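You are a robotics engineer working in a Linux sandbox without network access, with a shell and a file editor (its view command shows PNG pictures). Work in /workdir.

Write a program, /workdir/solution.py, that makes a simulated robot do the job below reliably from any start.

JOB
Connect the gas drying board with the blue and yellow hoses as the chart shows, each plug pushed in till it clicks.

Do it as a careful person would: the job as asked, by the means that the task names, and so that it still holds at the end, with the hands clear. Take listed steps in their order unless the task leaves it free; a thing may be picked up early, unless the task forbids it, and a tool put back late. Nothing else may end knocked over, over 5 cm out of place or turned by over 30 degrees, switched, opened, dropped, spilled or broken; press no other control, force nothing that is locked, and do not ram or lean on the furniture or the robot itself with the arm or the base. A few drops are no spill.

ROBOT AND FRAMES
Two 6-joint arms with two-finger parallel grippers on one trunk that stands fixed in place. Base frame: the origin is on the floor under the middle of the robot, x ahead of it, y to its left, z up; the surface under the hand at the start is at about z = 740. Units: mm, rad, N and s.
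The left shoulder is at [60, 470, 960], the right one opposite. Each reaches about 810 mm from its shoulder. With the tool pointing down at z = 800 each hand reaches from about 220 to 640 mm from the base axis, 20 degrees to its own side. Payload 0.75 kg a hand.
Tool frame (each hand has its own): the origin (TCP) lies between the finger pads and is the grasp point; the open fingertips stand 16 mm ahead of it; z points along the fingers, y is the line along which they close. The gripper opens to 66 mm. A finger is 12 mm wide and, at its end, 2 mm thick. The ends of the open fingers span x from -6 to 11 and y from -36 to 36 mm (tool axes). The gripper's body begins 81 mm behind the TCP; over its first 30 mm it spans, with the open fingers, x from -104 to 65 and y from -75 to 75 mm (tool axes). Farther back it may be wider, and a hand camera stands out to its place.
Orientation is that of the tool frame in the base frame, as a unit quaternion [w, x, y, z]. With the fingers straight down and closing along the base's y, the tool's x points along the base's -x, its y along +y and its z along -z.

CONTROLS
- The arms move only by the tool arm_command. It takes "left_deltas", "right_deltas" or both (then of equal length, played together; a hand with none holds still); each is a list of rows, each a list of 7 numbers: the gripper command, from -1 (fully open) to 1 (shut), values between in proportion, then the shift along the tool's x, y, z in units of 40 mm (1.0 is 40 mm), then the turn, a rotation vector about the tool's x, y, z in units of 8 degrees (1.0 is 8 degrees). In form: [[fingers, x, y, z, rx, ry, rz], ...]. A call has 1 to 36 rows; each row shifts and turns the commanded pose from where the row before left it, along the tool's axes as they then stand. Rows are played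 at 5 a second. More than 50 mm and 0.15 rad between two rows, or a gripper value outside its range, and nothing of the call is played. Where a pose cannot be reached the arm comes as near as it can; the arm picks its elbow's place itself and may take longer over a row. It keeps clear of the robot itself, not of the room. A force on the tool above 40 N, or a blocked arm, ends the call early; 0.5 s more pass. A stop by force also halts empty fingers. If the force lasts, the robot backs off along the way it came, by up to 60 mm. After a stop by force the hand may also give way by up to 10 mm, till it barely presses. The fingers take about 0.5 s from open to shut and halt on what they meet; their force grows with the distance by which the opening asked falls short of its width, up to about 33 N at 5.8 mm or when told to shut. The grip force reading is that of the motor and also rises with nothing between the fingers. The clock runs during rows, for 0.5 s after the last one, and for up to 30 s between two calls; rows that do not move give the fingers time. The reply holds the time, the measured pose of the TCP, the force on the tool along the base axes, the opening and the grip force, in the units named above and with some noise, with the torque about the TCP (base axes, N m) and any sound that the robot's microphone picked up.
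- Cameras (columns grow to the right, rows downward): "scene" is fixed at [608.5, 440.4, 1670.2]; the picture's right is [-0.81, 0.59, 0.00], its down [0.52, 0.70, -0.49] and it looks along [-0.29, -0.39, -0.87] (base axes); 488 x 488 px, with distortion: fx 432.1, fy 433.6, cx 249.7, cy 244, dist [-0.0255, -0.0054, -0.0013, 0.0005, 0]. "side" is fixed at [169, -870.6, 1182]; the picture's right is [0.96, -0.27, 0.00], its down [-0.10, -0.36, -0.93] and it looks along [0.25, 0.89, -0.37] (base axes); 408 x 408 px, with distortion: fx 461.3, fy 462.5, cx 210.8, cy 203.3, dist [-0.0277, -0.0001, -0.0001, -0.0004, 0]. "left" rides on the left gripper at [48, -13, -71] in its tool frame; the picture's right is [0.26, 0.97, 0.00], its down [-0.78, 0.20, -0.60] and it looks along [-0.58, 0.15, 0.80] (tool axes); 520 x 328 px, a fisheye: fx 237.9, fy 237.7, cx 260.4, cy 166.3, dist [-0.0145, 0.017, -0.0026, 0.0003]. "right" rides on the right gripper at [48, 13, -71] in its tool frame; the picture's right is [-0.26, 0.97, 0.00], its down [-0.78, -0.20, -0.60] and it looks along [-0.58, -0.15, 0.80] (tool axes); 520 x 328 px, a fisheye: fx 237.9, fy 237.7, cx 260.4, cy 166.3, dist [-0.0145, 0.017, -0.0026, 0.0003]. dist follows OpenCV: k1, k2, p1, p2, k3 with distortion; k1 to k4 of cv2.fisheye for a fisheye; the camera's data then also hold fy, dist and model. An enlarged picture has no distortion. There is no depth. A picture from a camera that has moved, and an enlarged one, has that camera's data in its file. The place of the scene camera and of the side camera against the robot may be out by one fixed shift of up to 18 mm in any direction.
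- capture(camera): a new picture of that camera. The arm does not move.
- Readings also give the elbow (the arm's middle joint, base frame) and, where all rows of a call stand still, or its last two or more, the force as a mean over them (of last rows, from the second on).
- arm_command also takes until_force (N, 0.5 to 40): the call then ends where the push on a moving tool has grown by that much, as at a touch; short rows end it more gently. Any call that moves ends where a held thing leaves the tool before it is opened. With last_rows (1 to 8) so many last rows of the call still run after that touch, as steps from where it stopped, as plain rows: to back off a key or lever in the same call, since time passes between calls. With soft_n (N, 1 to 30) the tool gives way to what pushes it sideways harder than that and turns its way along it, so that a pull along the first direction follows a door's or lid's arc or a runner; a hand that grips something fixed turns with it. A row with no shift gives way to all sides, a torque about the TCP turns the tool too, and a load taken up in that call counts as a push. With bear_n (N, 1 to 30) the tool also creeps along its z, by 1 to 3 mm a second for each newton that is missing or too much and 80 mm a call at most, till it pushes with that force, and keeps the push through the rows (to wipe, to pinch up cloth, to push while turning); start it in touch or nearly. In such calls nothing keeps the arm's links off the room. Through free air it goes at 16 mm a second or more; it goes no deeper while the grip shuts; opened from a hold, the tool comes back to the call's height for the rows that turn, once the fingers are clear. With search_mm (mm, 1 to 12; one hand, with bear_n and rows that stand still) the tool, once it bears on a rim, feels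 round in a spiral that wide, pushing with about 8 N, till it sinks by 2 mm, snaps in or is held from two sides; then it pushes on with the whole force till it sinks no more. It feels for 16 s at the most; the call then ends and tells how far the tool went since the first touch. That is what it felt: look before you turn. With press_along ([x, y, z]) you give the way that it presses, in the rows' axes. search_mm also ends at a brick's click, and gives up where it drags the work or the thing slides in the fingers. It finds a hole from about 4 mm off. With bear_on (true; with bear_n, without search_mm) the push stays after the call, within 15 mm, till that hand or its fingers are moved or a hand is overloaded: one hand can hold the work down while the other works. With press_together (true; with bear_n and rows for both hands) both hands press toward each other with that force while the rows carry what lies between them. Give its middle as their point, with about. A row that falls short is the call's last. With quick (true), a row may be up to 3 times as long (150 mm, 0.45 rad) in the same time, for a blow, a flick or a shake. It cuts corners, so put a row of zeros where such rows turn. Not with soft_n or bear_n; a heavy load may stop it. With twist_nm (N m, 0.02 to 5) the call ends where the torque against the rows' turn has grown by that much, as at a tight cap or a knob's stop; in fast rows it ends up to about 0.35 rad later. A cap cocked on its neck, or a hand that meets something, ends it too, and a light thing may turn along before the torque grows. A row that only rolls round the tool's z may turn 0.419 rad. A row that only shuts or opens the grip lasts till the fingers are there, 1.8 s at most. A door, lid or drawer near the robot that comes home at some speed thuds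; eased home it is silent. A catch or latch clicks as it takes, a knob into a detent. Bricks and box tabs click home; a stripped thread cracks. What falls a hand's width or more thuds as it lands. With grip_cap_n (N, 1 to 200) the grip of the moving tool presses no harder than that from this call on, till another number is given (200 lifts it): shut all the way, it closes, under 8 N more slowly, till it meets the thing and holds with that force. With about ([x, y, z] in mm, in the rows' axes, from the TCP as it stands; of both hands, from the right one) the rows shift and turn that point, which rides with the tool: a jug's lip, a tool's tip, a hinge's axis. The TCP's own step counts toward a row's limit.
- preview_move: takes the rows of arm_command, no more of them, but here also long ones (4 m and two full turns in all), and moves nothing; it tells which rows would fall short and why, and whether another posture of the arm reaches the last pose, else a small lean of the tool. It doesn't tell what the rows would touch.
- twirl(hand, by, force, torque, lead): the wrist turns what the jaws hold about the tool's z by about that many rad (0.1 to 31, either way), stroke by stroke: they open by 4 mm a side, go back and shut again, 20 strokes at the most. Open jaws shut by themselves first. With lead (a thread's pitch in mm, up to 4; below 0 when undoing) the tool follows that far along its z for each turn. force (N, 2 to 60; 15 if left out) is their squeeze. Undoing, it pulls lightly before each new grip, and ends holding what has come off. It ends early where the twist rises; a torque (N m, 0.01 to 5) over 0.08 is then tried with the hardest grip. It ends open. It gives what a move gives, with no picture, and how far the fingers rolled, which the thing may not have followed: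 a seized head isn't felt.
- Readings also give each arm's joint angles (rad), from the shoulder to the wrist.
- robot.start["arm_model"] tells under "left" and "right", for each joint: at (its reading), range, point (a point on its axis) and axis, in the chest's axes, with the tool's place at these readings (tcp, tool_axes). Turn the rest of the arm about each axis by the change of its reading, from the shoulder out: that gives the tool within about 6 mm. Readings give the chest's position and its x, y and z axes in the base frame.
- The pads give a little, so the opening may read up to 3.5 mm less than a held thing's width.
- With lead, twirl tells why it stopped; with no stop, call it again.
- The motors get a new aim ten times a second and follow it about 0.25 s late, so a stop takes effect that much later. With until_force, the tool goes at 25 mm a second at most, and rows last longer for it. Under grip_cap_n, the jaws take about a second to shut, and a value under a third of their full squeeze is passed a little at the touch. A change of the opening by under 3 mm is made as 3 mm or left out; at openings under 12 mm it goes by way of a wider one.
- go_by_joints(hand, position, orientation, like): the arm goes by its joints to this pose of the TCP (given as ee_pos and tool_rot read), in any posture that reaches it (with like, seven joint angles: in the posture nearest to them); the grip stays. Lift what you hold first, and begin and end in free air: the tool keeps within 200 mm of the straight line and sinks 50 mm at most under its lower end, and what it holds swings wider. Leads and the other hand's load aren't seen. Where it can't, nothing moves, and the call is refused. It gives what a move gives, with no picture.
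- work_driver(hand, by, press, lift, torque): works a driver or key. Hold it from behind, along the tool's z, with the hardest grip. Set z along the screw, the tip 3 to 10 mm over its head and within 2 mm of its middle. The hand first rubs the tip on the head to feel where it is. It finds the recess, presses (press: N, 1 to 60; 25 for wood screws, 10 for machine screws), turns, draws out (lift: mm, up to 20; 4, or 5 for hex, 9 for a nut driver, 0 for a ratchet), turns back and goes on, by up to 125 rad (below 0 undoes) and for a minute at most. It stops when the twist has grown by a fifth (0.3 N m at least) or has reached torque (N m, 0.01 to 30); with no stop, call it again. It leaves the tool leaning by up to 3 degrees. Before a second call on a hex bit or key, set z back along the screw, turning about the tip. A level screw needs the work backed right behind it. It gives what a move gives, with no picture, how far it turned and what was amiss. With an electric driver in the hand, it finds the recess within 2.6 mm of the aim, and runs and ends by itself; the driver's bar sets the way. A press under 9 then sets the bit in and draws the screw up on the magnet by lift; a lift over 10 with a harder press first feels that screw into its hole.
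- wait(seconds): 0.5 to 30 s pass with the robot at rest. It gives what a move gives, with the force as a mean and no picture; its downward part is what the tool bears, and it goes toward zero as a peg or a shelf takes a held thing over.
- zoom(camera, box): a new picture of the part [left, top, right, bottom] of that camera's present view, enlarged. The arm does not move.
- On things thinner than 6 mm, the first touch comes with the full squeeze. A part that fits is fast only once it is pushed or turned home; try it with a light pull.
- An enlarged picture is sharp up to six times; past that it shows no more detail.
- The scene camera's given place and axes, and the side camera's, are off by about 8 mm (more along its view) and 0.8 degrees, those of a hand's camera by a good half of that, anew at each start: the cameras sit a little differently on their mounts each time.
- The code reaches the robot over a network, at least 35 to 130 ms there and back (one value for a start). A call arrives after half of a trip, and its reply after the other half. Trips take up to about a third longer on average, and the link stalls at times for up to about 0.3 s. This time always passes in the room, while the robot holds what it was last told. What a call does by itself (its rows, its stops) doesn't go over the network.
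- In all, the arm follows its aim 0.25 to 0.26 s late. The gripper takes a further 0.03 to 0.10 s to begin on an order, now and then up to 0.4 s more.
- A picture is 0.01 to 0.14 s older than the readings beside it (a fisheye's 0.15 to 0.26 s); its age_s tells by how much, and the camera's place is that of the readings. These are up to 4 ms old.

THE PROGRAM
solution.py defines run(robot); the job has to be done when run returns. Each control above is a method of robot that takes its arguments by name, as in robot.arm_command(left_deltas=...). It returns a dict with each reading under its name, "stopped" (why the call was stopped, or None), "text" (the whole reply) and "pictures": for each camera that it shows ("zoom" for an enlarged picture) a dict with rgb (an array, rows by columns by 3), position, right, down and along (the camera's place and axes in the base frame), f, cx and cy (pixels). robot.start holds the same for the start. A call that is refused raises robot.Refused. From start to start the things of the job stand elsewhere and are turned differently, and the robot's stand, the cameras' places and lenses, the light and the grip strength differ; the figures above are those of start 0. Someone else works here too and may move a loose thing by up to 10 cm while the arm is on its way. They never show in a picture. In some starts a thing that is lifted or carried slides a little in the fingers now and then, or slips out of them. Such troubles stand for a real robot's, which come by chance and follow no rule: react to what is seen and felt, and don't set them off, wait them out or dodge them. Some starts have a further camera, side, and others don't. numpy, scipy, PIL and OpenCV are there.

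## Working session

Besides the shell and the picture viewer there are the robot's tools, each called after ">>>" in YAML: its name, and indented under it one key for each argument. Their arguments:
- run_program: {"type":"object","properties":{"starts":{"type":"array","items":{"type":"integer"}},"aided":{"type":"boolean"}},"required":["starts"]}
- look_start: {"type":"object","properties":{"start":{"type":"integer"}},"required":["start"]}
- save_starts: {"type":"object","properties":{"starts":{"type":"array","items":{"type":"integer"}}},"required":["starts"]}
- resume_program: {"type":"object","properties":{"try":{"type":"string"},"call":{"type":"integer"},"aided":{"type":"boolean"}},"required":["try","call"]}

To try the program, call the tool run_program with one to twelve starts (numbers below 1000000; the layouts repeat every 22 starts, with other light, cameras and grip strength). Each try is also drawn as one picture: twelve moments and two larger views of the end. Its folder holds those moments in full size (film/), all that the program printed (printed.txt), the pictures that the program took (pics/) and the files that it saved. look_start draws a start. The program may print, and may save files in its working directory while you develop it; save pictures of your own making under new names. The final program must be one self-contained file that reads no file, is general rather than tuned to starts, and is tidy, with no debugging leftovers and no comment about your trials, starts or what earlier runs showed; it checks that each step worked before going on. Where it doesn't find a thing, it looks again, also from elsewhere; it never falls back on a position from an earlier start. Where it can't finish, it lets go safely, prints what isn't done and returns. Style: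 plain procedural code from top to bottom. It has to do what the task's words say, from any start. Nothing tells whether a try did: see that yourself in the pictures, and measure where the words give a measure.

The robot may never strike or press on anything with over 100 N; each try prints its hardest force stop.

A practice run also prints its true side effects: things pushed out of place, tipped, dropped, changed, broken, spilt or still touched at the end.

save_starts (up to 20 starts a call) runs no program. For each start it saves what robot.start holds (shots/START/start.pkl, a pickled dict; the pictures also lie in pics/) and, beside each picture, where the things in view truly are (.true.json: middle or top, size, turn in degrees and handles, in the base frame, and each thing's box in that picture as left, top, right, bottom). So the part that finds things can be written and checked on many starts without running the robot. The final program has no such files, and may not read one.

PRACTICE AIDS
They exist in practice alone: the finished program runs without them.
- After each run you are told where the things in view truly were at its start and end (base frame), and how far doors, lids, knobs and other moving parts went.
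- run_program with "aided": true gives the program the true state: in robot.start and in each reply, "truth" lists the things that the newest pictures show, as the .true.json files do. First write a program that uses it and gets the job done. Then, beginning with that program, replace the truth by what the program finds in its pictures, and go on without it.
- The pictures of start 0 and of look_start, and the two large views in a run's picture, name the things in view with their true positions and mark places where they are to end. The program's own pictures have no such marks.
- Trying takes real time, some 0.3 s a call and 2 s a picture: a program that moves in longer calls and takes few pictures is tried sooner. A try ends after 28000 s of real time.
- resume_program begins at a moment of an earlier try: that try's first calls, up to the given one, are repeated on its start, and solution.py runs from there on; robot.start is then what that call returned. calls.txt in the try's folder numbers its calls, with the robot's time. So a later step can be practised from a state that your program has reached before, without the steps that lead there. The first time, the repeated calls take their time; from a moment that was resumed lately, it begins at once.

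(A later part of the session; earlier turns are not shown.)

```bash
cd /workdir && cat src/00_head.py src/10_arm.py src/20_vision.py
```

```text
"""Connect the gas drying board with its seven hoses.

Units are mm, rad and N, in the robot's base frame unless a name says otherwise.
"""

import itertools

import cv2
import numpy as np
from scipy import ndimage
from scipy.optimize import least_squares, nnls
from scipy.spatial.transform import Rotation

HANDS = ("left", "right")
SIDE = {"left": 1, "right": -1}
OTHER = {"left": "right", "right": "left"}
UP = np.array([0.0, 0.0, 1.0])
DEG = np.pi / 180
TABLE_Z = 740.0
JOINTS = [0, 1, 3, 4, 5, 6]
FULL_OPENING = 66.0

ARM = {}
WORLD = {}


# ---------------------------------------------------------------- geometry


def unit(v):
    v = np.asarray(v, float)
    return v / np.maximum(np.linalg.norm(v, axis=-1, keepdims=True), 1e-12)


def turn(rotvec):
    return cv2.Rodrigues(np.asarray(rotvec, float))[0]


def rotvec_of(frame):
    return Rotation.from_matrix(frame).as_rotvec()


def about_z(angle):
    c, s = np.cos(angle), np.sin(angle)
    return np.array([[c, -s, 0], [s, c, 0], [0, 0, 1]])


def about_y(angle):
    c, s = np.cos(angle), np.sin(angle)
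    return np.array([[c, 0, s], [0, 1, 0], [-s, 0, c]])


def heading(azimuth):
    return np.array([np.cos(azimuth), np.sin(azimuth), 0.0])


def azimuth_of(v):
    return np.arctan2(v[1], v[0])


def angle_between(a, b):
    return np.arccos(np.clip(unit(a) @ unit(b), -1, 1))


def tool_frame(azimuth, tilt):
    """Fingers leaning from straight down toward the azimuth; a positive tilt has the camera below."""
    return about_z(azimuth) @ about_y(np.pi - tilt)


# ---------------------------------------------------------------- kinematics


def picture_axes(picture):
    u, _, v = np.linalg.svd(np.array([picture["right"], picture["down"], picture["along"]]).T)
    return u @ v


def read_arms(robot):
    start = robot.start
    for hand in HANDS:
        model = start["arm_model"][hand]
        points, at = np.array(model["point"]), np.array(model["at"])[JOINTS]
        sense = np.sign(model["axis"][0][2])
        upper = points[3] - points[1]
        ARM[hand] = {
            "shoulder": points[1] + np.round(start["chest position"]),
            "sense": sense,
            "upper": np.linalg.norm(upper),
            "crank": np.arctan2(upper @ heading(sense * at[0]), upper[2]) - at[1],
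            "fore": np.linalg.norm(points[5] - points[3]),
            "tool": np.linalg.norm(model["tcp"] - points[5]),
            "limits": np.array(model["range"])[JOINTS],
            "errors": np.zeros(len(ERROR_SPREAD)),
            "command": at,
            "grip": -1.0,
        }
        position, frame = forward(hand, at)
        picture = start["pictures"][hand]
        ARM[hand]["mount"] = frame.T @ (picture["position"] - position), frame.T @ picture_axes(picture)
        ARM[hand]["seat"] = ARM[hand]["mount"]
    take_readings(start)
    for hand in HANDS:
        ARM[hand]["lens"] = make_view(hand, start["pictures"][hand])


def chain(hand, q):
    """Elbow, wrist, the forearm's frame and the tool's frame at these joint angles."""
    arm = ARM[hand]
    plane = about_z(arm["sense"] * q[0])
    elbow = arm["shoulder"] + arm["upper"] * (plane @ about_y(q[1] + arm["crank"]))[:, 2]
    fore = plane @ about_y(q[1] + q[2])
    frame = fore @ about_z(arm["sense"] * q[3]) @ about_y(q[4]) @ about_z(arm["sense"] * q[5])
    return elbow, elbow + arm["fore"] * fore[:, 2], fore, frame


def forward(hand, q):
    _, wrist, _, frame = chain(hand, q)
    return wrist + ARM[hand]["tool"] * frame[:, 2], frame


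def arm_angles(hand, wrist):
    """The first three joint angles for this place of the wrist, or None out of reach."""
    arm = ARM[hand]
    reach, upper, fore = wrist - arm["shoulder"], arm["upper"], arm["fore"]
    cosine = (reach @ reach - upper ** 2 - fore ** 2) / (2 * upper * fore)
    if abs(cosine) > 1:
        return None
    bend = np.arccos(cosine)
    lean = np.arctan2(np.hypot(reach[0], reach[1]), reach[2])
    lean -= np.arctan2(fore * np.sin(bend), upper + fore * cosine)
    return np.array([arm["sense"] * azimuth_of(reach), lean - arm["crank"], bend + arm["crank"]])


def inverse(hand, position, frame):
    """Joint angles, with the wrist bent forward, for a pose of the tool, or None out of reach."""
    arm = ARM[hand]
    first = arm_angles(hand, position - arm["tool"] * frame[:, 2])
    if first is None:
        return None
    m = (about_z(arm["sense"] * first[0]) @ about_y(first[1] + first[2])).T @ frame
    q = np.r_[first, arm["sense"] * np.arctan2(m[1, 2], m[0, 2]), np.arccos(np.clip(m[2, 2], -1, 1)),
              arm["sense"] * np.arctan2(m[2, 1], -m[2, 0])]
    inside = (q > arm["limits"][:, 0] + 0.08) & (q < arm["limits"][:, 1] - 0.08)
    return q if inside.all() else None


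# What the readings don't tell: each joint's zero, its sag under gravity, and the camera's seat.
ERROR_SPREAD = np.r_[0.02, 0.012, 0.012, 0.05, 0.03, 0.06, np.full(5, 0.001), np.full(3, 0.7), np.full(3, 0.006)]


def joint_lines(hand, q):
    """Each joint's axis, and a point on it."""
    arm = ARM[hand]
    elbow, wrist, fore, frame = chain(hand, q)
    pitch = (fore @ about_z(arm["sense"] * q[3]))[:, 1]
    axes = [arm["sense"] * UP, fore[:, 1], fore[:, 1], arm["sense"] * fore[:, 2], pitch, arm["sense"] * frame[:, 2]]
    return np.array(axes), np.array([arm["shoulder"], arm["shoulder"], elbow, wrist, wrist, wrist])


def gravity_load(hand, q):
    """Roughly the torque (N m) with which the arm's weight turns each joint."""
    axes, points = joint_lines(hand, q)
    frame = chain(hand, q)[3]
    masses = np.array([(points[1] + points[2]) / 2, (points[2] + points[3]) / 2, points[3] + frame @ HAND_MASS])
    carried = np.array([[0, 0, 0], [8, 7, 10], [0, 7, 10], [0, 0, 10], [0, 0, 10], [0, 0, 10]]) / 1000
    arms = carried @ masses - carried.sum(axis=1)[:, None] * points
    return axes[:, 1] * arms[:, 0] - axes[:, 0] * arms[:, 1]


HAND_MASS = np.array([-12.0, 0, 90])


def true_angles(hand, q, errors=None):
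    errors = ARM[hand]["errors"] if errors is None else errors
    return q + errors[:6] + np.r_[0, errors[6:11]] * gravity_load(hand, q)


def true_mount(hand, errors=None):
    errors = ARM[hand]["errors"] if errors is None else errors
    return compose(ARM[hand]["seat"], nudge(errors[11:17]))


def read_angles(hand, q):
    """What the joints read when they truly stand at q."""
    guess = q
    for _ in range(3):
        guess = guess + q - true_angles(hand, guess)
    return guess


def take_readings(reply):
    for hand in HANDS:
        if hand + "_joint angles" in reply:
            ARM[hand]["read"] = np.array(reply[hand + "_joint angles"])[JOINTS]
            ARM[hand]["width"] = reply[hand + "_width"]
            ARM[hand]["force"] = np.array(reply.get(hand + "_mean force", reply[hand + "_wrist_force"]))
    return reply


def angles_now(hand):
    return true_angles(hand, ARM[hand]["read"])


def pose_now(hand):
    return forward(hand, angles_now(hand))


# ---------------------------------------------------------------- motion


def rows_along(hand, path):
    """Rows of arm_command that take the commanded pose through these joint readings."""
    position, frame = forward(hand, ARM[hand]["command"])
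    rows = []
    for q in path:
        next_position, next_frame = forward(hand, q)
        shift = frame.T @ (next_position - position) / 40
        spin = rotvec_of(frame.T @ next_frame) / (8 * DEG)
        rows.append([ARM[hand]["grip"]] + shift.tolist() + spin.tolist())
        position, frame = next_position, next_frame
    return rows


def command_after(hand, path, reply):
    """The commanded joint angles once the rows along this path have been played or stopped."""
    if "commanded pose is now the measured" in reply["text"]:
        return ARM[hand]["read"]
    if not reply["stopped"]:
        return path[-1]
    way = np.vstack([np.linspace(a, b, 10) for a, b in zip([ARM[hand]["command"]] + path, path)])
    here = forward(hand, ARM[hand]["read"])[0]
    return min(way, key=lambda q: np.linalg.norm(forward(hand, q)[0] - here))


def play(robot, paths, rest=1, **options):
    """Play paths of commanded joint angles, of equal length for both hands; gives the last reply."""
    paths = {hand: list(path) + [path[-1]] * rest for hand, path in paths.items()}
    length = len(next(iter(paths.values())))
    for first in range(0, length, 36):
        rows = {hand + "_deltas": rows_along(hand, path[first:first + 36]) for hand, path in paths.items()}
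        reply = take_readings(robot.arm_command(**rows, **options))
        for hand, path in paths.items():
            ARM[hand]["command"] = command_after(hand, path[first:first + 36], reply)
        if reply["stopped"]:
            break
    return reply


def between(hand, start, goal, share):
    """Joint angles on the way: the tool's point goes straight and the wrist joints turn evenly."""
    q = start + share * (goal - start)
    position = (1 - share) * forward(hand, start)[0] + share * forward(hand, goal)[0]
    for _ in range(8):
        here, frame = forward(hand, q)
        miss = position - here
        if miss @ miss < 0.01:
            break
        slopes = np.array([forward(hand, q + 1e-4 * np.eye(6)[j])[0] - here for j in range(3)]).T / 1e-4
        q[:3] += np.linalg.solve(slopes.T @ slopes + 400 * np.eye(3), slopes.T @ miss)
    return q


def rows_needed(hand, path, speed):
    """How much longer than one row the largest step of this path is."""
    poses = [forward(hand, q) for q in path]
    shift = max(np.linalg.norm(a[0] - b[0]) for a, b in zip(poses, poses[1:]))
    spin = max(np.linalg.norm(rotvec_of(a[1].T @ b[1])) for a, b in zip(poses, poses[1:]))
    return max(shift / speed, spin / min(0.135, speed / 200), np.abs(np.diff(path, axis=0)).max() / 0.17)


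def leg(starts, goals, speed):
    """Paths of equal length from the starts to the goals, easing in and out."""
    count = 2
    while True:
        even = np.linspace(0, 1, count + 1)
        shares = 0.5 * even + 0.25 * (1 - np.cos(np.pi * even))
        paths = {hand: [between(hand, starts[hand], goals.get(hand, starts[hand]), s) for s in shares]
                 for hand in starts}
        excess = max(rows_needed(hand, path, speed) for hand, path in paths.items())
        if excess <= 1:
            return {hand: path[1:] for hand, path in paths.items()}
        count = int(np.ceil(count * excess))


def go(robot, *waypoints, speed=35, rest=1):
    """Move through waypoints, each a dict of true joint angles by hand."""
    hands = {hand for goals in waypoints for hand in goals}
    paths = {hand: [ARM[hand]["command"]] for hand in hands}
    for goals in waypoints:
        goals = {hand: read_angles(hand, q) for hand, q in goals.items()}
        for hand, path in leg({hand: paths[hand][-1] for hand in hands}, goals, speed).items():
            paths[hand] += path
    return play(robot, {hand: path[1:] for hand, path in paths.items()}, rest)


def set_opening(hand, width):
    ARM[hand]["grip"] = float(1 - 2 * width / FULL_OPENING)


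def grip(robot, hand, width):
    set_opening(hand, width)
    return play(robot, {hand: [ARM[hand]["command"]]}, rest=3)


# A joint that turns back first sticks for about twice this angle, so fine moves never turn one back.
STICKING = np.array([4, 11, 6, 7, 5, 7]) / 1000


def jacobian(hand, point):
    """How a point that rides with the tool shifts, and how the tool turns, with each joint."""
    axes, points = joint_lines(hand, angles_now(hand))
    return np.r_[np.cross(axes, point - points).T, axes.T]


def line_up(robot, hand, pose, direction, run_up=15.0):
    """Arrive at a pose with every joint turning the way it has to for going on in this direction."""
    goal = inverse(hand, *pose)
    stroke = goal - inverse(hand, pose[0] - run_up * direction, pose[1])
    ARM[hand]["way"] = np.where(stroke < 0, -1, 1)
    stroke = ARM[hand]["way"] * np.maximum(np.abs(stroke), 3 * STICKING)
    ahead = read_angles(hand, goal)
    start = leg({hand: ARM[hand]["command"]}, {hand: ahead - stroke}, 25)[hand]
    return play(robot, {hand: start + [ahead - share * stroke for share in (1, 0.65, 0.35, 0.12, 0)]})


def fine_step(hand, point, shift, spin, direction, strictness=0.4):
    """Joint steps, none of them backward, that shift a point; it matters less along the direction."""
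    weights = np.zeros((6, 6))
    weights[:3, :3] = np.eye(3) - (1 - strictness) * np.outer(direction, direction)
    weights[3:, 3:] = 25 * np.eye(3)
    slopes = weights @ jacobian(hand, point) * ARM[hand]["way"]
    return ARM[hand]["way"] * nnls(np.r_[slopes, 6 * np.eye(6)], np.r_[weights @ np.r_[shift, spin], np.zeros(6)])[0]


def steer(robot, hand, point, goal, frame, direction, tolerance):
    """Bring a point of the tool to a goal a little way on in the direction; gives how far off it ends."""
    for attempt in range(6):
        tool = pose_now(hand)
        shift = goal - apply(tool, point)
        aside = np.linalg.norm(shift - (shift @ direction) * direction)
        step = fine_step(hand, apply(tool, point), shift, rotvec_of(frame @ tool[1].T), direction)
        ahead = shift @ direction
        if attempt == 5 or ahead < -1 or (aside < tolerance and ahead < 1.5) or np.abs(step).max() < 4e-4:
            return aside
        step *= 0.85
        count = int(np.linalg.norm(shift) / 5) + 1
        play(robot, {hand: ARM[hand]["command"] + np.outer(np.arange(1, count + 1) / count, step)})


def feel(robot, hand, point, direction, distance, force):
    """Go on straight in the direction until the tool is pushed back; tells whether it was."""
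    step = fine_step(hand, apply(pose_now(hand), point), distance * direction, np.zeros(3), direction, 1)
    count = int(np.ceil(distance / 2))
    path = ARM[hand]["command"] + np.outer(np.arange(1, count + 1) / count, step)
    return bool(play(robot, {hand: path}, until_force=force)["stopped"])

# ---------------------------------------------------------------- pictures


def compose(*poses):
    position, frame = poses[0]
    for shift, spin in poses[1:]:
        position, frame = position + frame @ shift, frame @ spin
    return position, frame


def invert(pose):
    return -pose[1].T @ pose[0], pose[1].T


def apply(pose, points):
    return points @ pose[1].T + pose[0]


def nudge(change):
    """The pose for a shift (first three) and a small turn (last three)."""
    return np.asarray(change[:3], float), turn(change[3:6])


def make_view(hand, picture):
    rgb = picture["rgb"].astype(np.float32)
    smooth = cv2.GaussianBlur(rgb, (0, 0), 0.8)
    slopes = [cv2.Sobel(smooth, cv2.CV_32F, dx, 1 - dx, ksize=3) / 8 for dx in (1, 0)]
    tool = compose((picture["position"], picture_axes(picture)), invert(ARM[hand]["mount"]))
    return {
        "hand": hand,
        "rgb": rgb,
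        "slopes": slopes,
        "level": cv2.GaussianBlur(rgb, (0, 0), 2) + 24,
        "focal": np.array([picture["f"], picture.get("fy", picture["f"])]),
        "centre": np.array([picture["cx"], picture["cy"]]),
        "fisheye": picture["dist"] if picture.get("model") == "fisheye" else None,
        "read": ARM[hand]["read"],
        "finer": compose(invert(forward(hand, ARM[hand]["read"])), tool),
    }


def tool_of(view, errors=None):
    """Where the tool truly stood when the picture was taken."""
    return compose(forward(view["hand"], true_angles(view["hand"], view["read"], errors)), view["finer"])


def camera_of(view, errors=None):
    return compose(tool_of(view, errors), true_mount(view["hand"], errors))


def project(view, points):
    """Pixels of points that are given in the camera's axes."""
    flat = points[..., :2] / np.maximum(points[..., 2:], 1e-3)
    if view["fisheye"] is not None:
        across = np.maximum(np.linalg.norm(points[..., :2], axis=-1, keepdims=True), 1e-9)
        angle = np.arctan2(across, points[..., 2:])
        flat = points[..., :2] / across * angle * np.polyval(np.r_[1, view["fisheye"]][::-1], angle ** 2)
    return flat * view["focal"] + view["centre"]


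def in_picture(view, pixels, margin=2):
    height, width = view["rgb"].shape[:2]
    return ((pixels > margin) & (pixels < np.array([width, height]) - 1 - margin)).all(axis=-1)


def sample(image, pixels):
    """Values of the image at a two-dimensional array of pixels."""
    return cv2.remap(image, np.clip(pixels, -10, 10000).astype(np.float32), None, cv2.INTER_LINEAR)


def ramp(value, low, high):
    return np.clip((value - low) / (high - low), 0, 1)


def tints(rgb):
    """Red and blue against green, as logarithms."""
    level = np.log(rgb + 12)
    return level[..., 0] - level[..., 1], level[..., 2] - level[..., 1]


def look(robot, hand, point=None, half_angle=None):
    """A picture from the hand's camera: the whole view, or enlarged round a point in the camera's axes."""
    if point is None:
        return make_view(hand, robot.capture(camera=hand)["pictures"][hand])
    lens = ARM[hand]["lens"]
    middle, half = project(lens, point), half_angle * lens["focal"][0]
    size = np.array(lens["rgb"].shape[1::-1])
    middle = np.clip(middle, [half, 8], size - [half, 8])
    down = min(half, middle[1], size[1] - middle[1])
    box = np.r_[middle - [half, down], middle + [half, down]].round().astype(int)
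    return make_view(hand, robot.zoom(camera=hand, box=box.tolist())["pictures"]["zoom"])


# ---------------------------------------------------------------- fitting outlines to pictures


def stroke(start, end, step):
    """Points along a straight edge, each with the edge's direction."""
    start, end = np.asarray(start, float), np.asarray(end, float)
    count = max(1, int(np.linalg.norm(end - start) / step))
    shares = (np.arange(count)[:, None] + 0.5) / count
    return np.c_[start + shares * (end - start), np.tile(unit(end - start), (count, 1))]


def circle(height, radius, step):
    angles = np.linspace(0, 2 * np.pi, max(10, int(2 * np.pi * radius / step)), endpoint=False)
    c, s = np.cos(angles), np.sin(angles)
    return np.c_[radius * c, radius * s, height + 0 * c, -s, c, 0 * c]


def turned_outline(profile, rims, eye, step):
    """Edges seen from the eye of a round thing: its profile and its rims are (height, radius) pairs."""
    edges = [circle(height, radius, step) for height, radius in rims]
    for (z0, r0), (z1, r1) in zip(profile, profile[1:]):
        cosine = (r0 + (r1 - r0) / max(z1 - z0, 1e-6) * (eye[2] - z0)) / np.hypot(eye[0], eye[1])
        if z1 - z0 > 0.8 and abs(cosine) < 1:
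            for side in (-1, 1):
                out = heading(azimuth_of(eye) + side * np.arccos(cosine))
                edges.append(stroke(r0 * out + z0 * UP, r1 * out + z1 * UP, step))
    edges = np.vstack(edges)
    probes = edges[:, None, :3] + unit(eye - edges[:, :3])[:, None] * np.array([1, 2, 4, 7, 11, 16])[:, None]
    heights, radii = np.array(profile).T
    inside = np.hypot(probes[..., 0], probes[..., 1]) < np.interp(probes[..., 2], heights, radii, 0, 0) - 0.2
    return edges[~inside.any(axis=1)]


def block_outline(low, high, rounding, eye, step):
    """The outline of a block with rounded edges against what lies behind it, without its foot."""
    ends = np.array([low, high], float) + np.array([[rounding], [-rounding]])
    edges = [np.zeros((0, 6))]
    for along, i, j in itertools.product(range(3), (0, 1), (0, 1)):
        a, b = [axis for axis in range(3) if axis != along]
        facing = [(eye[axis] - ends[k, axis]) * (2 * k - 1) > rounding for axis, k in ((a, i), (b, j))]
        if facing[0] == facing[1] or (b == 2 and j == 0):
            continue
        pair = ends.copy()
        pair[:, a], pair[:, b] = ends[i, a], ends[j, b]
        out = unit(np.cross(np.eye(3)[along], eye - pair[0]))
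        out *= np.sign(out[a] * (2 * i - 1) + out[b] * (2 * j - 1))
        edges.append(stroke(pair[0] + rounding * out, pair[1] + rounding * out, step))
    return np.vstack(edges)


def moved(edges, pose):
    return np.c_[apply(pose, edges[:, :3]), edges[:, 3:6] @ pose[1].T]


def edge_pixels(view, edges):
    """Pixels of edge points in the camera's axes, and the directions across the edges there."""
    pixels = project(view, edges[:, :3])
    along = unit(project(view, edges[:, :3] + 0.1 * edges[:, 3:6]) - pixels)
    return pixels, np.c_[-along[:, 1], along[:, 0]]


def edge_strength(view, pixels, normals):
    """From 0 to 1: how clear an edge runs across these normals at these pixels, and its steepness."""
    gx, gy = [sample(slope, pixels) for slope in view["slopes"]]
    gain = 1 / np.square(np.maximum(sample(view["level"], pixels), 24))
    across = np.square(gx * normals[..., :1] + gy * normals[..., 1:])
    contrast = np.sqrt((across * gain).sum(axis=-1))
    agreement = np.square(contrast) / (((gx * gx + gy * gy) * gain).sum(axis=-1) + 1e-9)
    return agreement ** 4 * contrast / (contrast + 0.05), np.sqrt(across.sum(axis=-1))


def find_edges(view, pixels, normals, reach):
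    """For each point the offset along its normal of the likeliest edge, and how clear that is."""
    offsets = np.arange(-np.ceil(2 * reach) - 1, np.ceil(2 * reach) + 2) / 2
    places = pixels[:, None] + offsets[:, None] * normals[:, None]
    clear, steep = edge_strength(view, places, normals[:, None])
    peak = (steep[:, 1:-1] >= steep[:, :-2]) & (steep[:, 1:-1] > steep[:, 2:])
    merit = peak * clear[:, 1:-1] * steep[:, 1:-1] ** 0.4 * np.exp(-np.square(offsets[1:-1] / reach))
    rows, best = np.arange(len(pixels)), merit.argmax(axis=1) + 1
    before, at, after = steep[rows, best - 1], steep[rows, best], steep[rows, best + 1]
    finer = 0.25 * (after - before) / np.maximum(2 * at - before - after, 1e-6)
    return offsets[best] + np.clip(finer, -0.5, 0.5), clear[rows, best] * (merit.max(axis=1) > 0)


def fit_outline(views, outline, place, spread, reaches, start=None):
    """Fit the unknowns x of place(view, x), a thing's pose in the camera, to the edges in the views.

    Gives x, the information that the pictures hold on it, and the share of the outline that was found.
    """
    x = np.zeros(len(spread)) if start is None else np.array(start, float)
    prior, steps = np.diag(1 / np.square(spread)), np.diag(spread) * 1e-3
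    for reach in reaches:
        slopes, offsets, clear = [], [], []
        for view in views:
            pose = place(view, x)
            edges = outline(view, invert(pose)[0])
            pixels, normals = edge_pixels(view, moved(edges, pose))
            seen = in_picture(view, pixels, reach) & (apply(pose, edges[:, :3])[:, 2] > 20)
            if not seen.any():
                continue
            points, pixels, normals = edges[seen, :3], pixels[seen], normals[seen]
            shifts = [project(view, apply(place(view, x + step), points)) - pixels for step in steps]
            slopes.append((np.array(shifts) * normals).sum(axis=-1).T / np.diag(steps))
            offset, strength = find_edges(view, pixels, normals, reach)
            offsets.append(offset)
            clear.append(strength)
        if not slopes:
            return x, 0 * prior, 0.0
        slopes, offsets, clear = np.vstack(slopes), np.concatenate(offsets), np.concatenate(clear)
        change = np.zeros(len(x))
        for scale in reach * np.array([1.0, 0.6, 0.4, 0.3, 0.3]):
            near = 1 / np.square(1 + np.square((offsets - slopes @ change) / (1.5 * scale)))
            weighted = slopes.T * (clear * near / (4 + scale ** 2))
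            change = np.linalg.solve(weighted @ slopes + prior, weighted @ offsets - prior @ x)
        x = x + change
    return x, weighted @ slopes, float(np.mean((clear > 0.25) & (np.abs(offsets - slopes @ change) < 0.5 * reach)))


def best_shift(view, edges, reach):
    """The shift in pixels that lays these edges, in the camera's axes, best on the picture, and its score."""
    pixels, normals = edge_pixels(view, edges)
    seen = in_picture(view, pixels, -reach / 2) & (edges[:, 2] > 20)
    if seen.sum() < 8:
        return np.zeros(2), 0.0
    line = np.arange(-reach, reach + 0.1, 1.5)
    shifts = np.array(list(itertools.product(line, line)))
    clear = edge_strength(view, pixels[seen][:, None] + shifts, normals[seen][:, None])[0].mean(axis=0)
    best = np.argmax(clear * (1 - 0.15 * np.square(shifts / reach).sum(axis=1)))
    return shifts[best], float(clear[best])
```

```bash
cd /workdir && cat src/30_board.py src/35_calib.py src/40_plug.py src/50_room.py src/60_survey.py
```

```text
# ---------------------------------------------------------------- the board

# Board axes: x toward the chart, y to the left, z up from the table, origin between the front sockets.
FRONT_TOP, REAR_TOP, REAR_ROW = 49.3, 104.1, 90.0
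MODULES = {
    "AIR": ((0.0, 135.0, FRONT_TOP), ("A", "B")),
    "METER": ((0.0, 45.0, FRONT_TOP), ("IN", "OUT")),
    "FILTER": ((0.0, -45.0, FRONT_TOP), ("IN", "OUT")),
    "OUTLET": ((0.0, -135.0, FRONT_TOP), ("OVEN", "CELL")),
    "SILICA": ((REAR_ROW, 100.0, REAR_TOP), ("IN", "OUT")),
    "CARBON": ((REAR_ROW, 0.0, REAR_TOP), ("IN", "OUT")),
    "SIEVE": ((REAR_ROW, -100.0, REAR_TOP), ("IN", "OUT")),
}
SOCKETS = {name + " " + port: np.array(top) + [0, side * 17.0, 0]
           for name, (top, ports) in MODULES.items() for port, side in zip(ports, (1, -1))}
RING = [(-8.3, 9.15), (-0.85, 9.15)]
RING_RIMS = [RING[1], (0.2, 3.42)]
TOWER = [(9.0, 27.6), (19.6, 27.6), (19.6, 23.05), (80.0, 23.05)]


def module_block(name):
    """The low and the high corner of a module's block."""
    x, y, z = MODULES[name][0]
    return np.array([[x - 39.9, y - 32.85, 9.0 if z < REAR_TOP else 80.0], [x + 15.7, y + 32.85, z - 8.3]])


def module_outline(name, eye):
    top, ports = MODULES[name]
    step = max(0.8, np.linalg.norm(eye - top) / 130)
    edges = [block_outline(*module_block(name), 2.8, eye, 2.5 * step)]
    if eye[2] > top[2] + 5:
        for socket in (SOCKETS[name + " " + port] for port in ports):
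            edges.append(moved(turned_outline(RING, RING_RIMS, eye - socket, step), (socket, np.eye(3))))
    if top[2] == REAR_TOP and eye[2] < REAR_TOP + 30:
        foot = np.array([top[0] - 12.2, top[1], 0])
        edges.append(moved(turned_outline(TOWER, TOWER[0:3:2], eye - foot, 3 * step), (foot, np.eye(3))))
    return np.vstack(edges)


def board_outline(view, eye):
    return np.vstack([module_outline(name, eye) for name in MODULES])


def top_view(view, height, xs, ys):
    """The picture laid flat on a level plane: rows along the base's x, columns along its y."""
    grid = np.stack(np.broadcast_arrays(xs[:, None], ys[None, :], height), axis=-1)
    return sample(view["rgb"], project(view, apply(invert(camera_of(view)), grid)))


def board_guesses(view):
    """Poses of the board at which the front modules' colours lie in their row, nearest to the robot first."""
    xs, ys = np.arange(220.0, 720, 3), np.arange(-420.0, 480, 3)
    red, blue = tints(top_view(view, TABLE_Z + FRONT_TOP - 8, xs, ys))
    colours = {
        "AIR": ramp(red, 0.6, 1.0) * ramp(blue, -0.5, -0.25),
        "METER": ramp(-red, 0.1, 0.3) * ramp(blue, -0.35, -0.2) * ramp(-blue, -0.3, -0.1),
        "FILTER": ramp(red, 0.1, 0.25) * ramp(blue, 0.1, 0.3),
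        "OUTLET": ramp(-red, 0.1, 0.3) * ramp(-blue, 0.2, 0.35),
    }
    colours = {name: cv2.GaussianBlur(map_.astype(np.float32), (0, 0), 5) for name, map_ in colours.items()}
    yaws, scores = np.arange(-45, 46, 2) * DEG, []
    for yaw in yaws:
        shifts = {name: about_z(yaw) @ (np.array(MODULES[name][0]) + [-14, 0, 0]) / 3 for name in colours}
        parts = [ndimage.shift(colours[name], -shifts[name][:2], order=1) for name in colours]
        scores.append(np.prod(np.array(parts) + 0.01, axis=0) ** 0.25)
    scores = np.array(scores)
    peaks = np.argwhere((scores == ndimage.maximum_filter(scores, (len(yaws), 25, 25))) & (scores > 0.15))
    return [(np.array([xs[i], ys[j], TABLE_Z]), about_z(yaws[k])) for k, i, j in sorted(peaks, key=lambda p: p[1])]


def match_modules(view, guess, spread, slack):
    """The nudge in the camera's axes that best agrees with where each module, taken by itself, is seen."""
    x = np.zeros(6)
    for reach_mm in (slack, max(0.35 * slack, 1.5)):
        pose = compose(nudge(x), guess)
        points, found, weights = [], [], []
        for name, (top, _) in MODULES.items():
            middle = apply(pose, np.array(top))
            if middle[2] > 30 and in_picture(view, project(view, middle), -20):
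                reach = np.clip(reach_mm * view["focal"][0] / np.linalg.norm(middle), 3, 45)
                shift, score = best_shift(view, moved(module_outline(name, invert(pose)[0]), pose), reach)
                points.append(top)
                found.append(project(view, middle) + shift)
                weights.append(ramp(score, 0.15, 0.4))
        if not points:
            break

        def misses(x):
            pixels = project(view, apply(compose(nudge(x), guess), np.array(points)))
            return np.r_[((pixels - found) * np.array(weights)[:, None]).ravel() / 1.5, x / spread]

        for scale in (10, 2):
            x = least_squares(misses, x, x_scale=spread, loss="cauchy", f_scale=scale).x
    return x


def fit_board(view, board, slack, lean):
    """The board's pose in the camera, where the camera may be out by slack (mm) and lean (rad).

    Gives that pose, the information on a nudge of it, and the share of the outline that was found.
    """
    guess, spread = compose(invert(camera_of(view)), board), np.repeat([slack, lean], 3)
    x, information, share = fit_outline([view], board_outline, lambda _, x: compose(nudge(x), guess), spread,
                                        (4, 3, 2.5, 2), match_modules(view, guess, spread, slack))
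    return compose(nudge(x), guess), information, share


# ---------------------------------------------------------------- calibrating the arms on the board


def board_at(place):
    return np.array([place[0], place[1], TABLE_Z]), about_z(place[2])


def sighting_miss(sighting, errors, place):
    shift, spin = compose(invert(camera_of(sighting, errors)), board_at(place), invert(sighting["board"]))
    return np.r_[shift, rotvec_of(spin)]


def calibrate(view, pose, information):
    """Add a sighting of the board, and fit both arms' errors and the board's place to all sightings."""
    hand, count = view["hand"], len(ERROR_SPREAD)
    spread = np.r_[ERROR_SPREAD, ERROR_SPREAD, 100, 100, 1]
    own = {"left": slice(0, count), "right": slice(count, -3)}
    x = np.r_[ARM["left"]["errors"], ARM["right"]["errors"], WORLD["place"]]
    noise = np.linalg.inv(information + np.diag(np.repeat([1e-4, 1.0], 3))) + np.diag(np.repeat([0.6, 0.003], 3) ** 2)
    new = {"hand": hand, "read": view["read"], "finer": view["finer"], "board": pose,
           "trust": np.linalg.cholesky(np.linalg.inv(noise)).T}
    WORLD["sightings"].append(new)

    def miss(sighting, x):
        return sighting["trust"] @ sighting_miss(sighting, x[own[sighting["hand"]]], x[-3:])

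    new["slopes"] = np.array([miss(new, x + step) - miss(new, x) for step in np.diag(spread) * 1e-4]).T * 1e4
    slopes = np.vstack([sighting["slopes"] for sighting in WORLD["sightings"]])
    prior = np.r_[np.ones(2 * count), np.zeros(3)]
    for scale in (100, 6, 4):
        misses = np.array([miss(sighting, x) for sighting in WORLD["sightings"]])
        weighted = slopes.T * np.repeat(1 / np.hypot(1, np.linalg.norm(misses, axis=1) / scale), 6)
        x = x - spread * np.linalg.solve(weighted @ slopes + np.diag(prior), weighted @ misses.ravel() + prior * x / spread)
    ARM["left"]["errors"], ARM["right"]["errors"], WORLD["place"] = x[own["left"]], x[own["right"]], x[-3:]
    WORLD["board"] = board_at(x[-3:])


FINGER = np.array([[-10.8, 2.5, -10.0], [-1.7, -0.1, 15.1], [8.2, 0.4, 16.8], [12.9, 13.8, -10.0]])


def seat_camera(view):
    """Find where the camera sits on its hand from the outline of the open fingers."""
    hand = view["hand"]
    corners = [(FINGER + [0, ARM[hand]["width"] / 2, 0]) * [1, side, 1] for side in (1, -1)]
    edges = np.vstack([stroke(a, b, 1.0)[1:-1] for finger in corners for a, b in zip(finger, finger[1:])])
    guess = invert(ARM[hand]["mount"])
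    shifts = np.array(list(itertools.product(np.arange(-8, 8.1, 1), np.arange(-8, 8.1, 1), range(-8, 9, 2))))
    pixels = project(view, apply(guess, edges[:, :3])[:, None] + shifts)
    normals = edge_pixels(view, moved(edges, guess))[1][:, None]
    dark = np.log(sample(view["level"], pixels).sum(axis=-1) + 1)
    outward = np.repeat([-1, 1], len(edges) // 2)[:, None, None] * normals
    step = np.log(sample(view["level"], pixels + 3 * outward).sum(axis=-1) + 1) - dark
    start = shifts[np.argmax((edge_strength(view, pixels, normals)[0] * (step > 0)).mean(axis=0))]
    x, _, share = fit_outline([view], lambda *_: edges, lambda _, x: compose((x, np.eye(3)), guess),
                              np.full(3, 6.0), (4, 3, 2, 2), start)
    if share > 0.5:
        ARM[hand]["seat"] = invert(compose((x, np.eye(3)), guess))
    return share > 0.5


def sight_board(view):
    """Measure the board in a picture and learn from it; gives its pose in the camera, or None."""
    count = sum(sighting["hand"] == view["hand"] for sighting in WORLD["sightings"])
    slack, lean = (28, 0.05) if count < 2 else (14, 0.025) if count < 4 else (6, 0.012)
    pose, information, share = fit_board(view, WORLD["board"], slack, lean)
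    if share < 0.35:
        return None
    calibrate(view, pose, information)
    return pose


# ---------------------------------------------------------------- plugs

# Plug axes: origin in the middle of the coloured body, z from the nose toward the hose.
PLUG = [(-26.05, 1.75), (-24.05, 3.0), (-13.05, 3.0), (-13.05, 5.9), (-12.0, 6.93), (12.0, 6.93), (13.05, 5.9),
        (13.05, 4.45), (23.05, 2.9)]
PLUG_RIMS = [PLUG[k] for k in (0, 3, 5, 6, 8)]
TIP = np.array([0, 0, -26.0])
PLUG_RADIUS = 7.0
# Places along and across a plug, and how much its colour there speaks for it.
PLUG_PATTERN = np.array(
    [(a, b, 1 / 15) for a in (-11, -5.5, 0, 5.5, 11) for b in (-4.5, 0, 4.5)]
    + [(a, b, -0.08) for a in (-9, 0, 9) for b in (-10, 10)]
    + [(a, b, -0.08) for a in (-18.5, 18.5) for b in (-5.5, 5.5)]
    + [(a, 0, -0.06) for a in (-20, -24, -31)]
    + [(a, 0, 0.05) for a in (27, 30, 33)])
BRASS_PATTERN = np.array([(a, 0, 0.08) for a in (17, 20)] + [(a, 0, -0.06) for a in (-18, -21, -24)])


def frame_along(axis, across):
    """The frame with this z axis and its x axis nearest to the direction across."""
    z = unit(axis)
    y = unit(np.cross(z, across))
    return np.array([np.cross(y, z), y, z]).T


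def colour_map(rgb, colour):
    red, blue = tints(rgb)
    if colour == "blue":
        return ramp(blue - red, 0.3, 0.6) * ramp(blue, 0.05, 0.2) * ramp(-red, 0.05, 0.2)
    if colour == "brass":
        return ramp(-blue, 0.35, 0.6) * ramp(red, 0.05, 0.15)
    return ramp(-blue, 0.6, 1.0) * ramp(-red, -0.55, -0.4)


def plug_outline(view, eye):
    return turned_outline(PLUG, PLUG_RIMS, eye, 0.7)


def plug_guesses(view, colour, middles, axes, least):
    """Of all these middles and axes, the pairs at which a plug seems to be, the likeliest first."""
    shade, brass = colour_map(view["rgb"], colour), colour_map(view["rgb"], "brass")
    to_camera = invert(camera_of(view))

    def value_at(image, points):
        pixels = project(view, points)
        return ndimage.map_coordinates(image, [pixels[..., 1], pixels[..., 0]], order=1)

    middles = middles[value_at(shade, apply(to_camera, middles)) > 0.3]
    seen, scores = apply(to_camera, middles), []
    for axis in axes @ to_camera[1].T:
        across = unit(np.cross(axis, seen))[:, None]
        scores.append(sum(value_at(image, seen[:, None] + spots[:, :1] * axis + spots[:, 1:2] * across) @ spots[:, 2]
                          for image, spots in ((shade, PLUG_PATTERN), (brass, BRASS_PATTERN))))
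    scores, best, guesses = np.max(scores, axis=0), np.argmax(scores, axis=0), []
    rays = unit(seen)
    while len(scores) and scores.max() > least and len(guesses) < 12:
        k = scores.argmax()
        guesses.append((middles[k], axes[best[k]], scores[k]))
        scores[np.linalg.norm(rays - rays[k], axis=1) * np.linalg.norm(seen[k]) < 12] = 0
    return guesses


def fit_plug(views, plug, spread, reaches, carrier=camera_of):
    """Fit a plug's pose to pictures; spread tells how far it may shift along and turn about its x, y (and z)."""
    cameras = {id(view): compose(invert(carrier(view)), plug) for view in views}
    x, _, share = fit_outline(views, plug_outline, lambda view, x: compose(cameras[id(view)], nudge(np.r_[x, 0])),
                              np.array(spread, float), reaches)
    return compose(plug, nudge(np.r_[x, 0])), share


def plugs_on_table(view, colour, around, extent):
    """Poses of the plugs of this colour that lie within the extent of a place, each with its x axis up."""
    xs, ys = [np.arange(around[k] - extent[k], around[k] + extent[k], 1.5) for k in (0, 1)]
    middles = np.stack(np.broadcast_arrays(xs[:, None], ys, TABLE_Z + PLUG_RADIUS), axis=-1).reshape(-1, 3)
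    axes = np.array([heading(angle * DEG) for angle in range(0, 360, 10)])
    plugs = []
    for middle, axis, score in plug_guesses(view, colour, middles, axes, 0.75):
        scale = view["focal"][0] / np.linalg.norm(middle - camera_of(view)[0])
        reaches = np.geomspace(max(2.5 * scale, 2.5), 2, 4)
        plug, share = fit_plug([view], (middle, frame_along(axis, UP)), (1.5, 3, 3, 0.15, 0.03), reaches)
        plugs.append((plug, score, share))
    return plugs


# ---------------------------------------------------------------- keeping clear

# Balls (x, y, z, radius) that fill the gripper, in tool axes.
GRIPPER = np.array([
    (0, 0, -28, 20), (0, -16, -52, 26), (0, 16, -52, 26),
    (0, -58, -84, 22), (0, -22, -84, 24), (0, 22, -84, 24), (0, 58, -84, 22),
    (54, -13, -84, 15), (54, 13, -84, 15), (-50, 0, -105, 24), (-90, 0, -108, 30),
    (0, 0, -125, 40), (0, 0, -165, 38)], float)


def arm_balls(hand, q):
    elbow, wrist, _, frame = chain(hand, q)
    gripper = wrist + (GRIPPER[:, :3] + [0, 0, ARM[hand]["tool"]]) @ frame.T
    links = np.r_[np.linspace(wrist, elbow, 6), np.linspace(elbow, ARM[hand]["shoulder"], 5)[1:]]
    return np.r_[gripper, links], np.r_[GRIPPER[:, 3], np.full(len(links), 36.0)]


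def obstacles():
    """Low and high corners, in board axes, of the modules, the plugs that are in, and the chart."""
    boxes = [module_block(name) * [[1, 1, 0], [1, 1, 1]] for name in MODULES]
    boxes += [SOCKETS[name] + [[-8, -8, -10], [8, 8, 42 if name in WORLD["plugged"] else 0]] for name in SOCKETS]
    return np.array(boxes + [[[165, -200, 0], [400, 200, 330]]])


def room_left(hand, q):
    """The least distance from the gripper's body and the arm to the table and the things on it."""
    centres, radii = arm_balls(hand, q)
    points, boxes = apply(invert(WORLD["board"]), centres)[:, None], obstacles()
    gaps = np.linalg.norm(np.maximum(np.maximum(boxes[:, 0] - points, points - boxes[:, 1]), 0), axis=-1)
    return np.min(np.minimum(gaps.min(axis=1), centres[:, 2] - TABLE_Z) - radii)


def room_between(angles):
    """The least distance between the two arms at these joint angles."""
    (a, a_radii), (b, b_radii) = [arm_balls(hand, angles[hand]) for hand in HANDS]
    return np.min(np.linalg.norm(a[:, None] - b, axis=-1) - a_radii[:, None] - b_radii)


def posture(hand, position, frame):
    """Joint angles for a pose that keeps the arm well away from its singular postures, or None."""
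    q = inverse(hand, np.asarray(position, float), frame)
    if q is None or q[4] < 0.3 or q[2] - ARM[hand]["crank"] < 0.45 or abs(q[3]) > 2.3:
        return None
    return q


def parked(hand):
    return inverse(hand, np.array([340.0, SIDE[hand] * 380, 1050]), tool_frame(0, 0))


def aimed(hand, target, frame, distance):
    """Joint angles at which the camera sees the target from this distance, just ahead of the fingertips."""
    sight = ARM[hand]["mount"][0] + distance * np.array([-0.19, SIDE[hand] * 0.05, 0.98])
    return posture(hand, target - frame @ sight, frame)


def look_at(robot, hand, point, half_angle):
    """An enlarged picture round a point of the base frame."""
    camera = compose(pose_now(hand), true_mount(hand))
    return look(robot, hand, apply(invert(camera), point), half_angle)


# ---------------------------------------------------------------- the survey


def find_board(robot):
    """Look for the board from above, from one place after another."""
    for hand, x, y in (("left", 370, 70), ("left", 310, 30), ("right", 340, -90), ("left", 430, 150)):
        above = inverse(hand, np.array([x, y, 1060.0]), tool_frame(0, 0))
        go(robot, {OTHER[hand]: parked(OTHER[hand])}, {hand: above})
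        view = look(robot, hand)
        seat_camera(view)
        for guess in board_guesses(view):
            WORLD["board"], WORLD["place"] = guess, np.r_[guess[0][:2], azimuth_of(guess[1][:, 0])]
            if sight_board(view) is not None:
                return True
    return False


def calibrate_arm(robot, hand):
    """Look at the board from several sides; tells whether it was seen often enough."""
    side, seen = SIDE[hand], 0
    go(robot, {OTHER[hand]: parked(OTHER[hand])})
    for azimuth, tilt, roll, distance in ((30, 20, 0, 350), (75, 15, 0, 300), (50, 40, 25, 260), (15, 45, 0, 270),
                                          (-15, 25, 0, 280), (-60, -15, 0, 300), (45, 25, -25, 300), (60, 30, 0, 350)):
        frame = tool_frame(-side * azimuth * DEG, tilt * DEG) @ about_z(side * roll * DEG)
        options = [aimed(hand, apply(WORLD["board"], np.array([30.0, side * y, 70])), frame, distance)
                   for y in (30, 80, 130, 180)]
        options = [q for q in options if q is not None and room_left(hand, q) > 40]
        if options and seen < 6:
            go(robot, {hand: options[0]})
            view = look(robot, hand)
            if ARM[hand]["seat"] is ARM[hand]["mount"]:
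                seat_camera(view)
            seen += sight_board(view) is not None
    return seen >= 3


def look_over_hoses(robot, hand):
    """A picture of the table on this hand's side of the board."""
    side = SIDE[hand]
    middle = WORLD["board"][0] + [40, side * 320, 0]
    options = [aimed(hand, middle - [back, 0, 0], tool_frame(side * 90 * DEG, -10 * DEG), 330) for back in (0, 40, 80, 120)]
    go(robot, {hand: next(q for q in options if q is not None)})
    return look_at(robot, hand, middle, 0.72)
```

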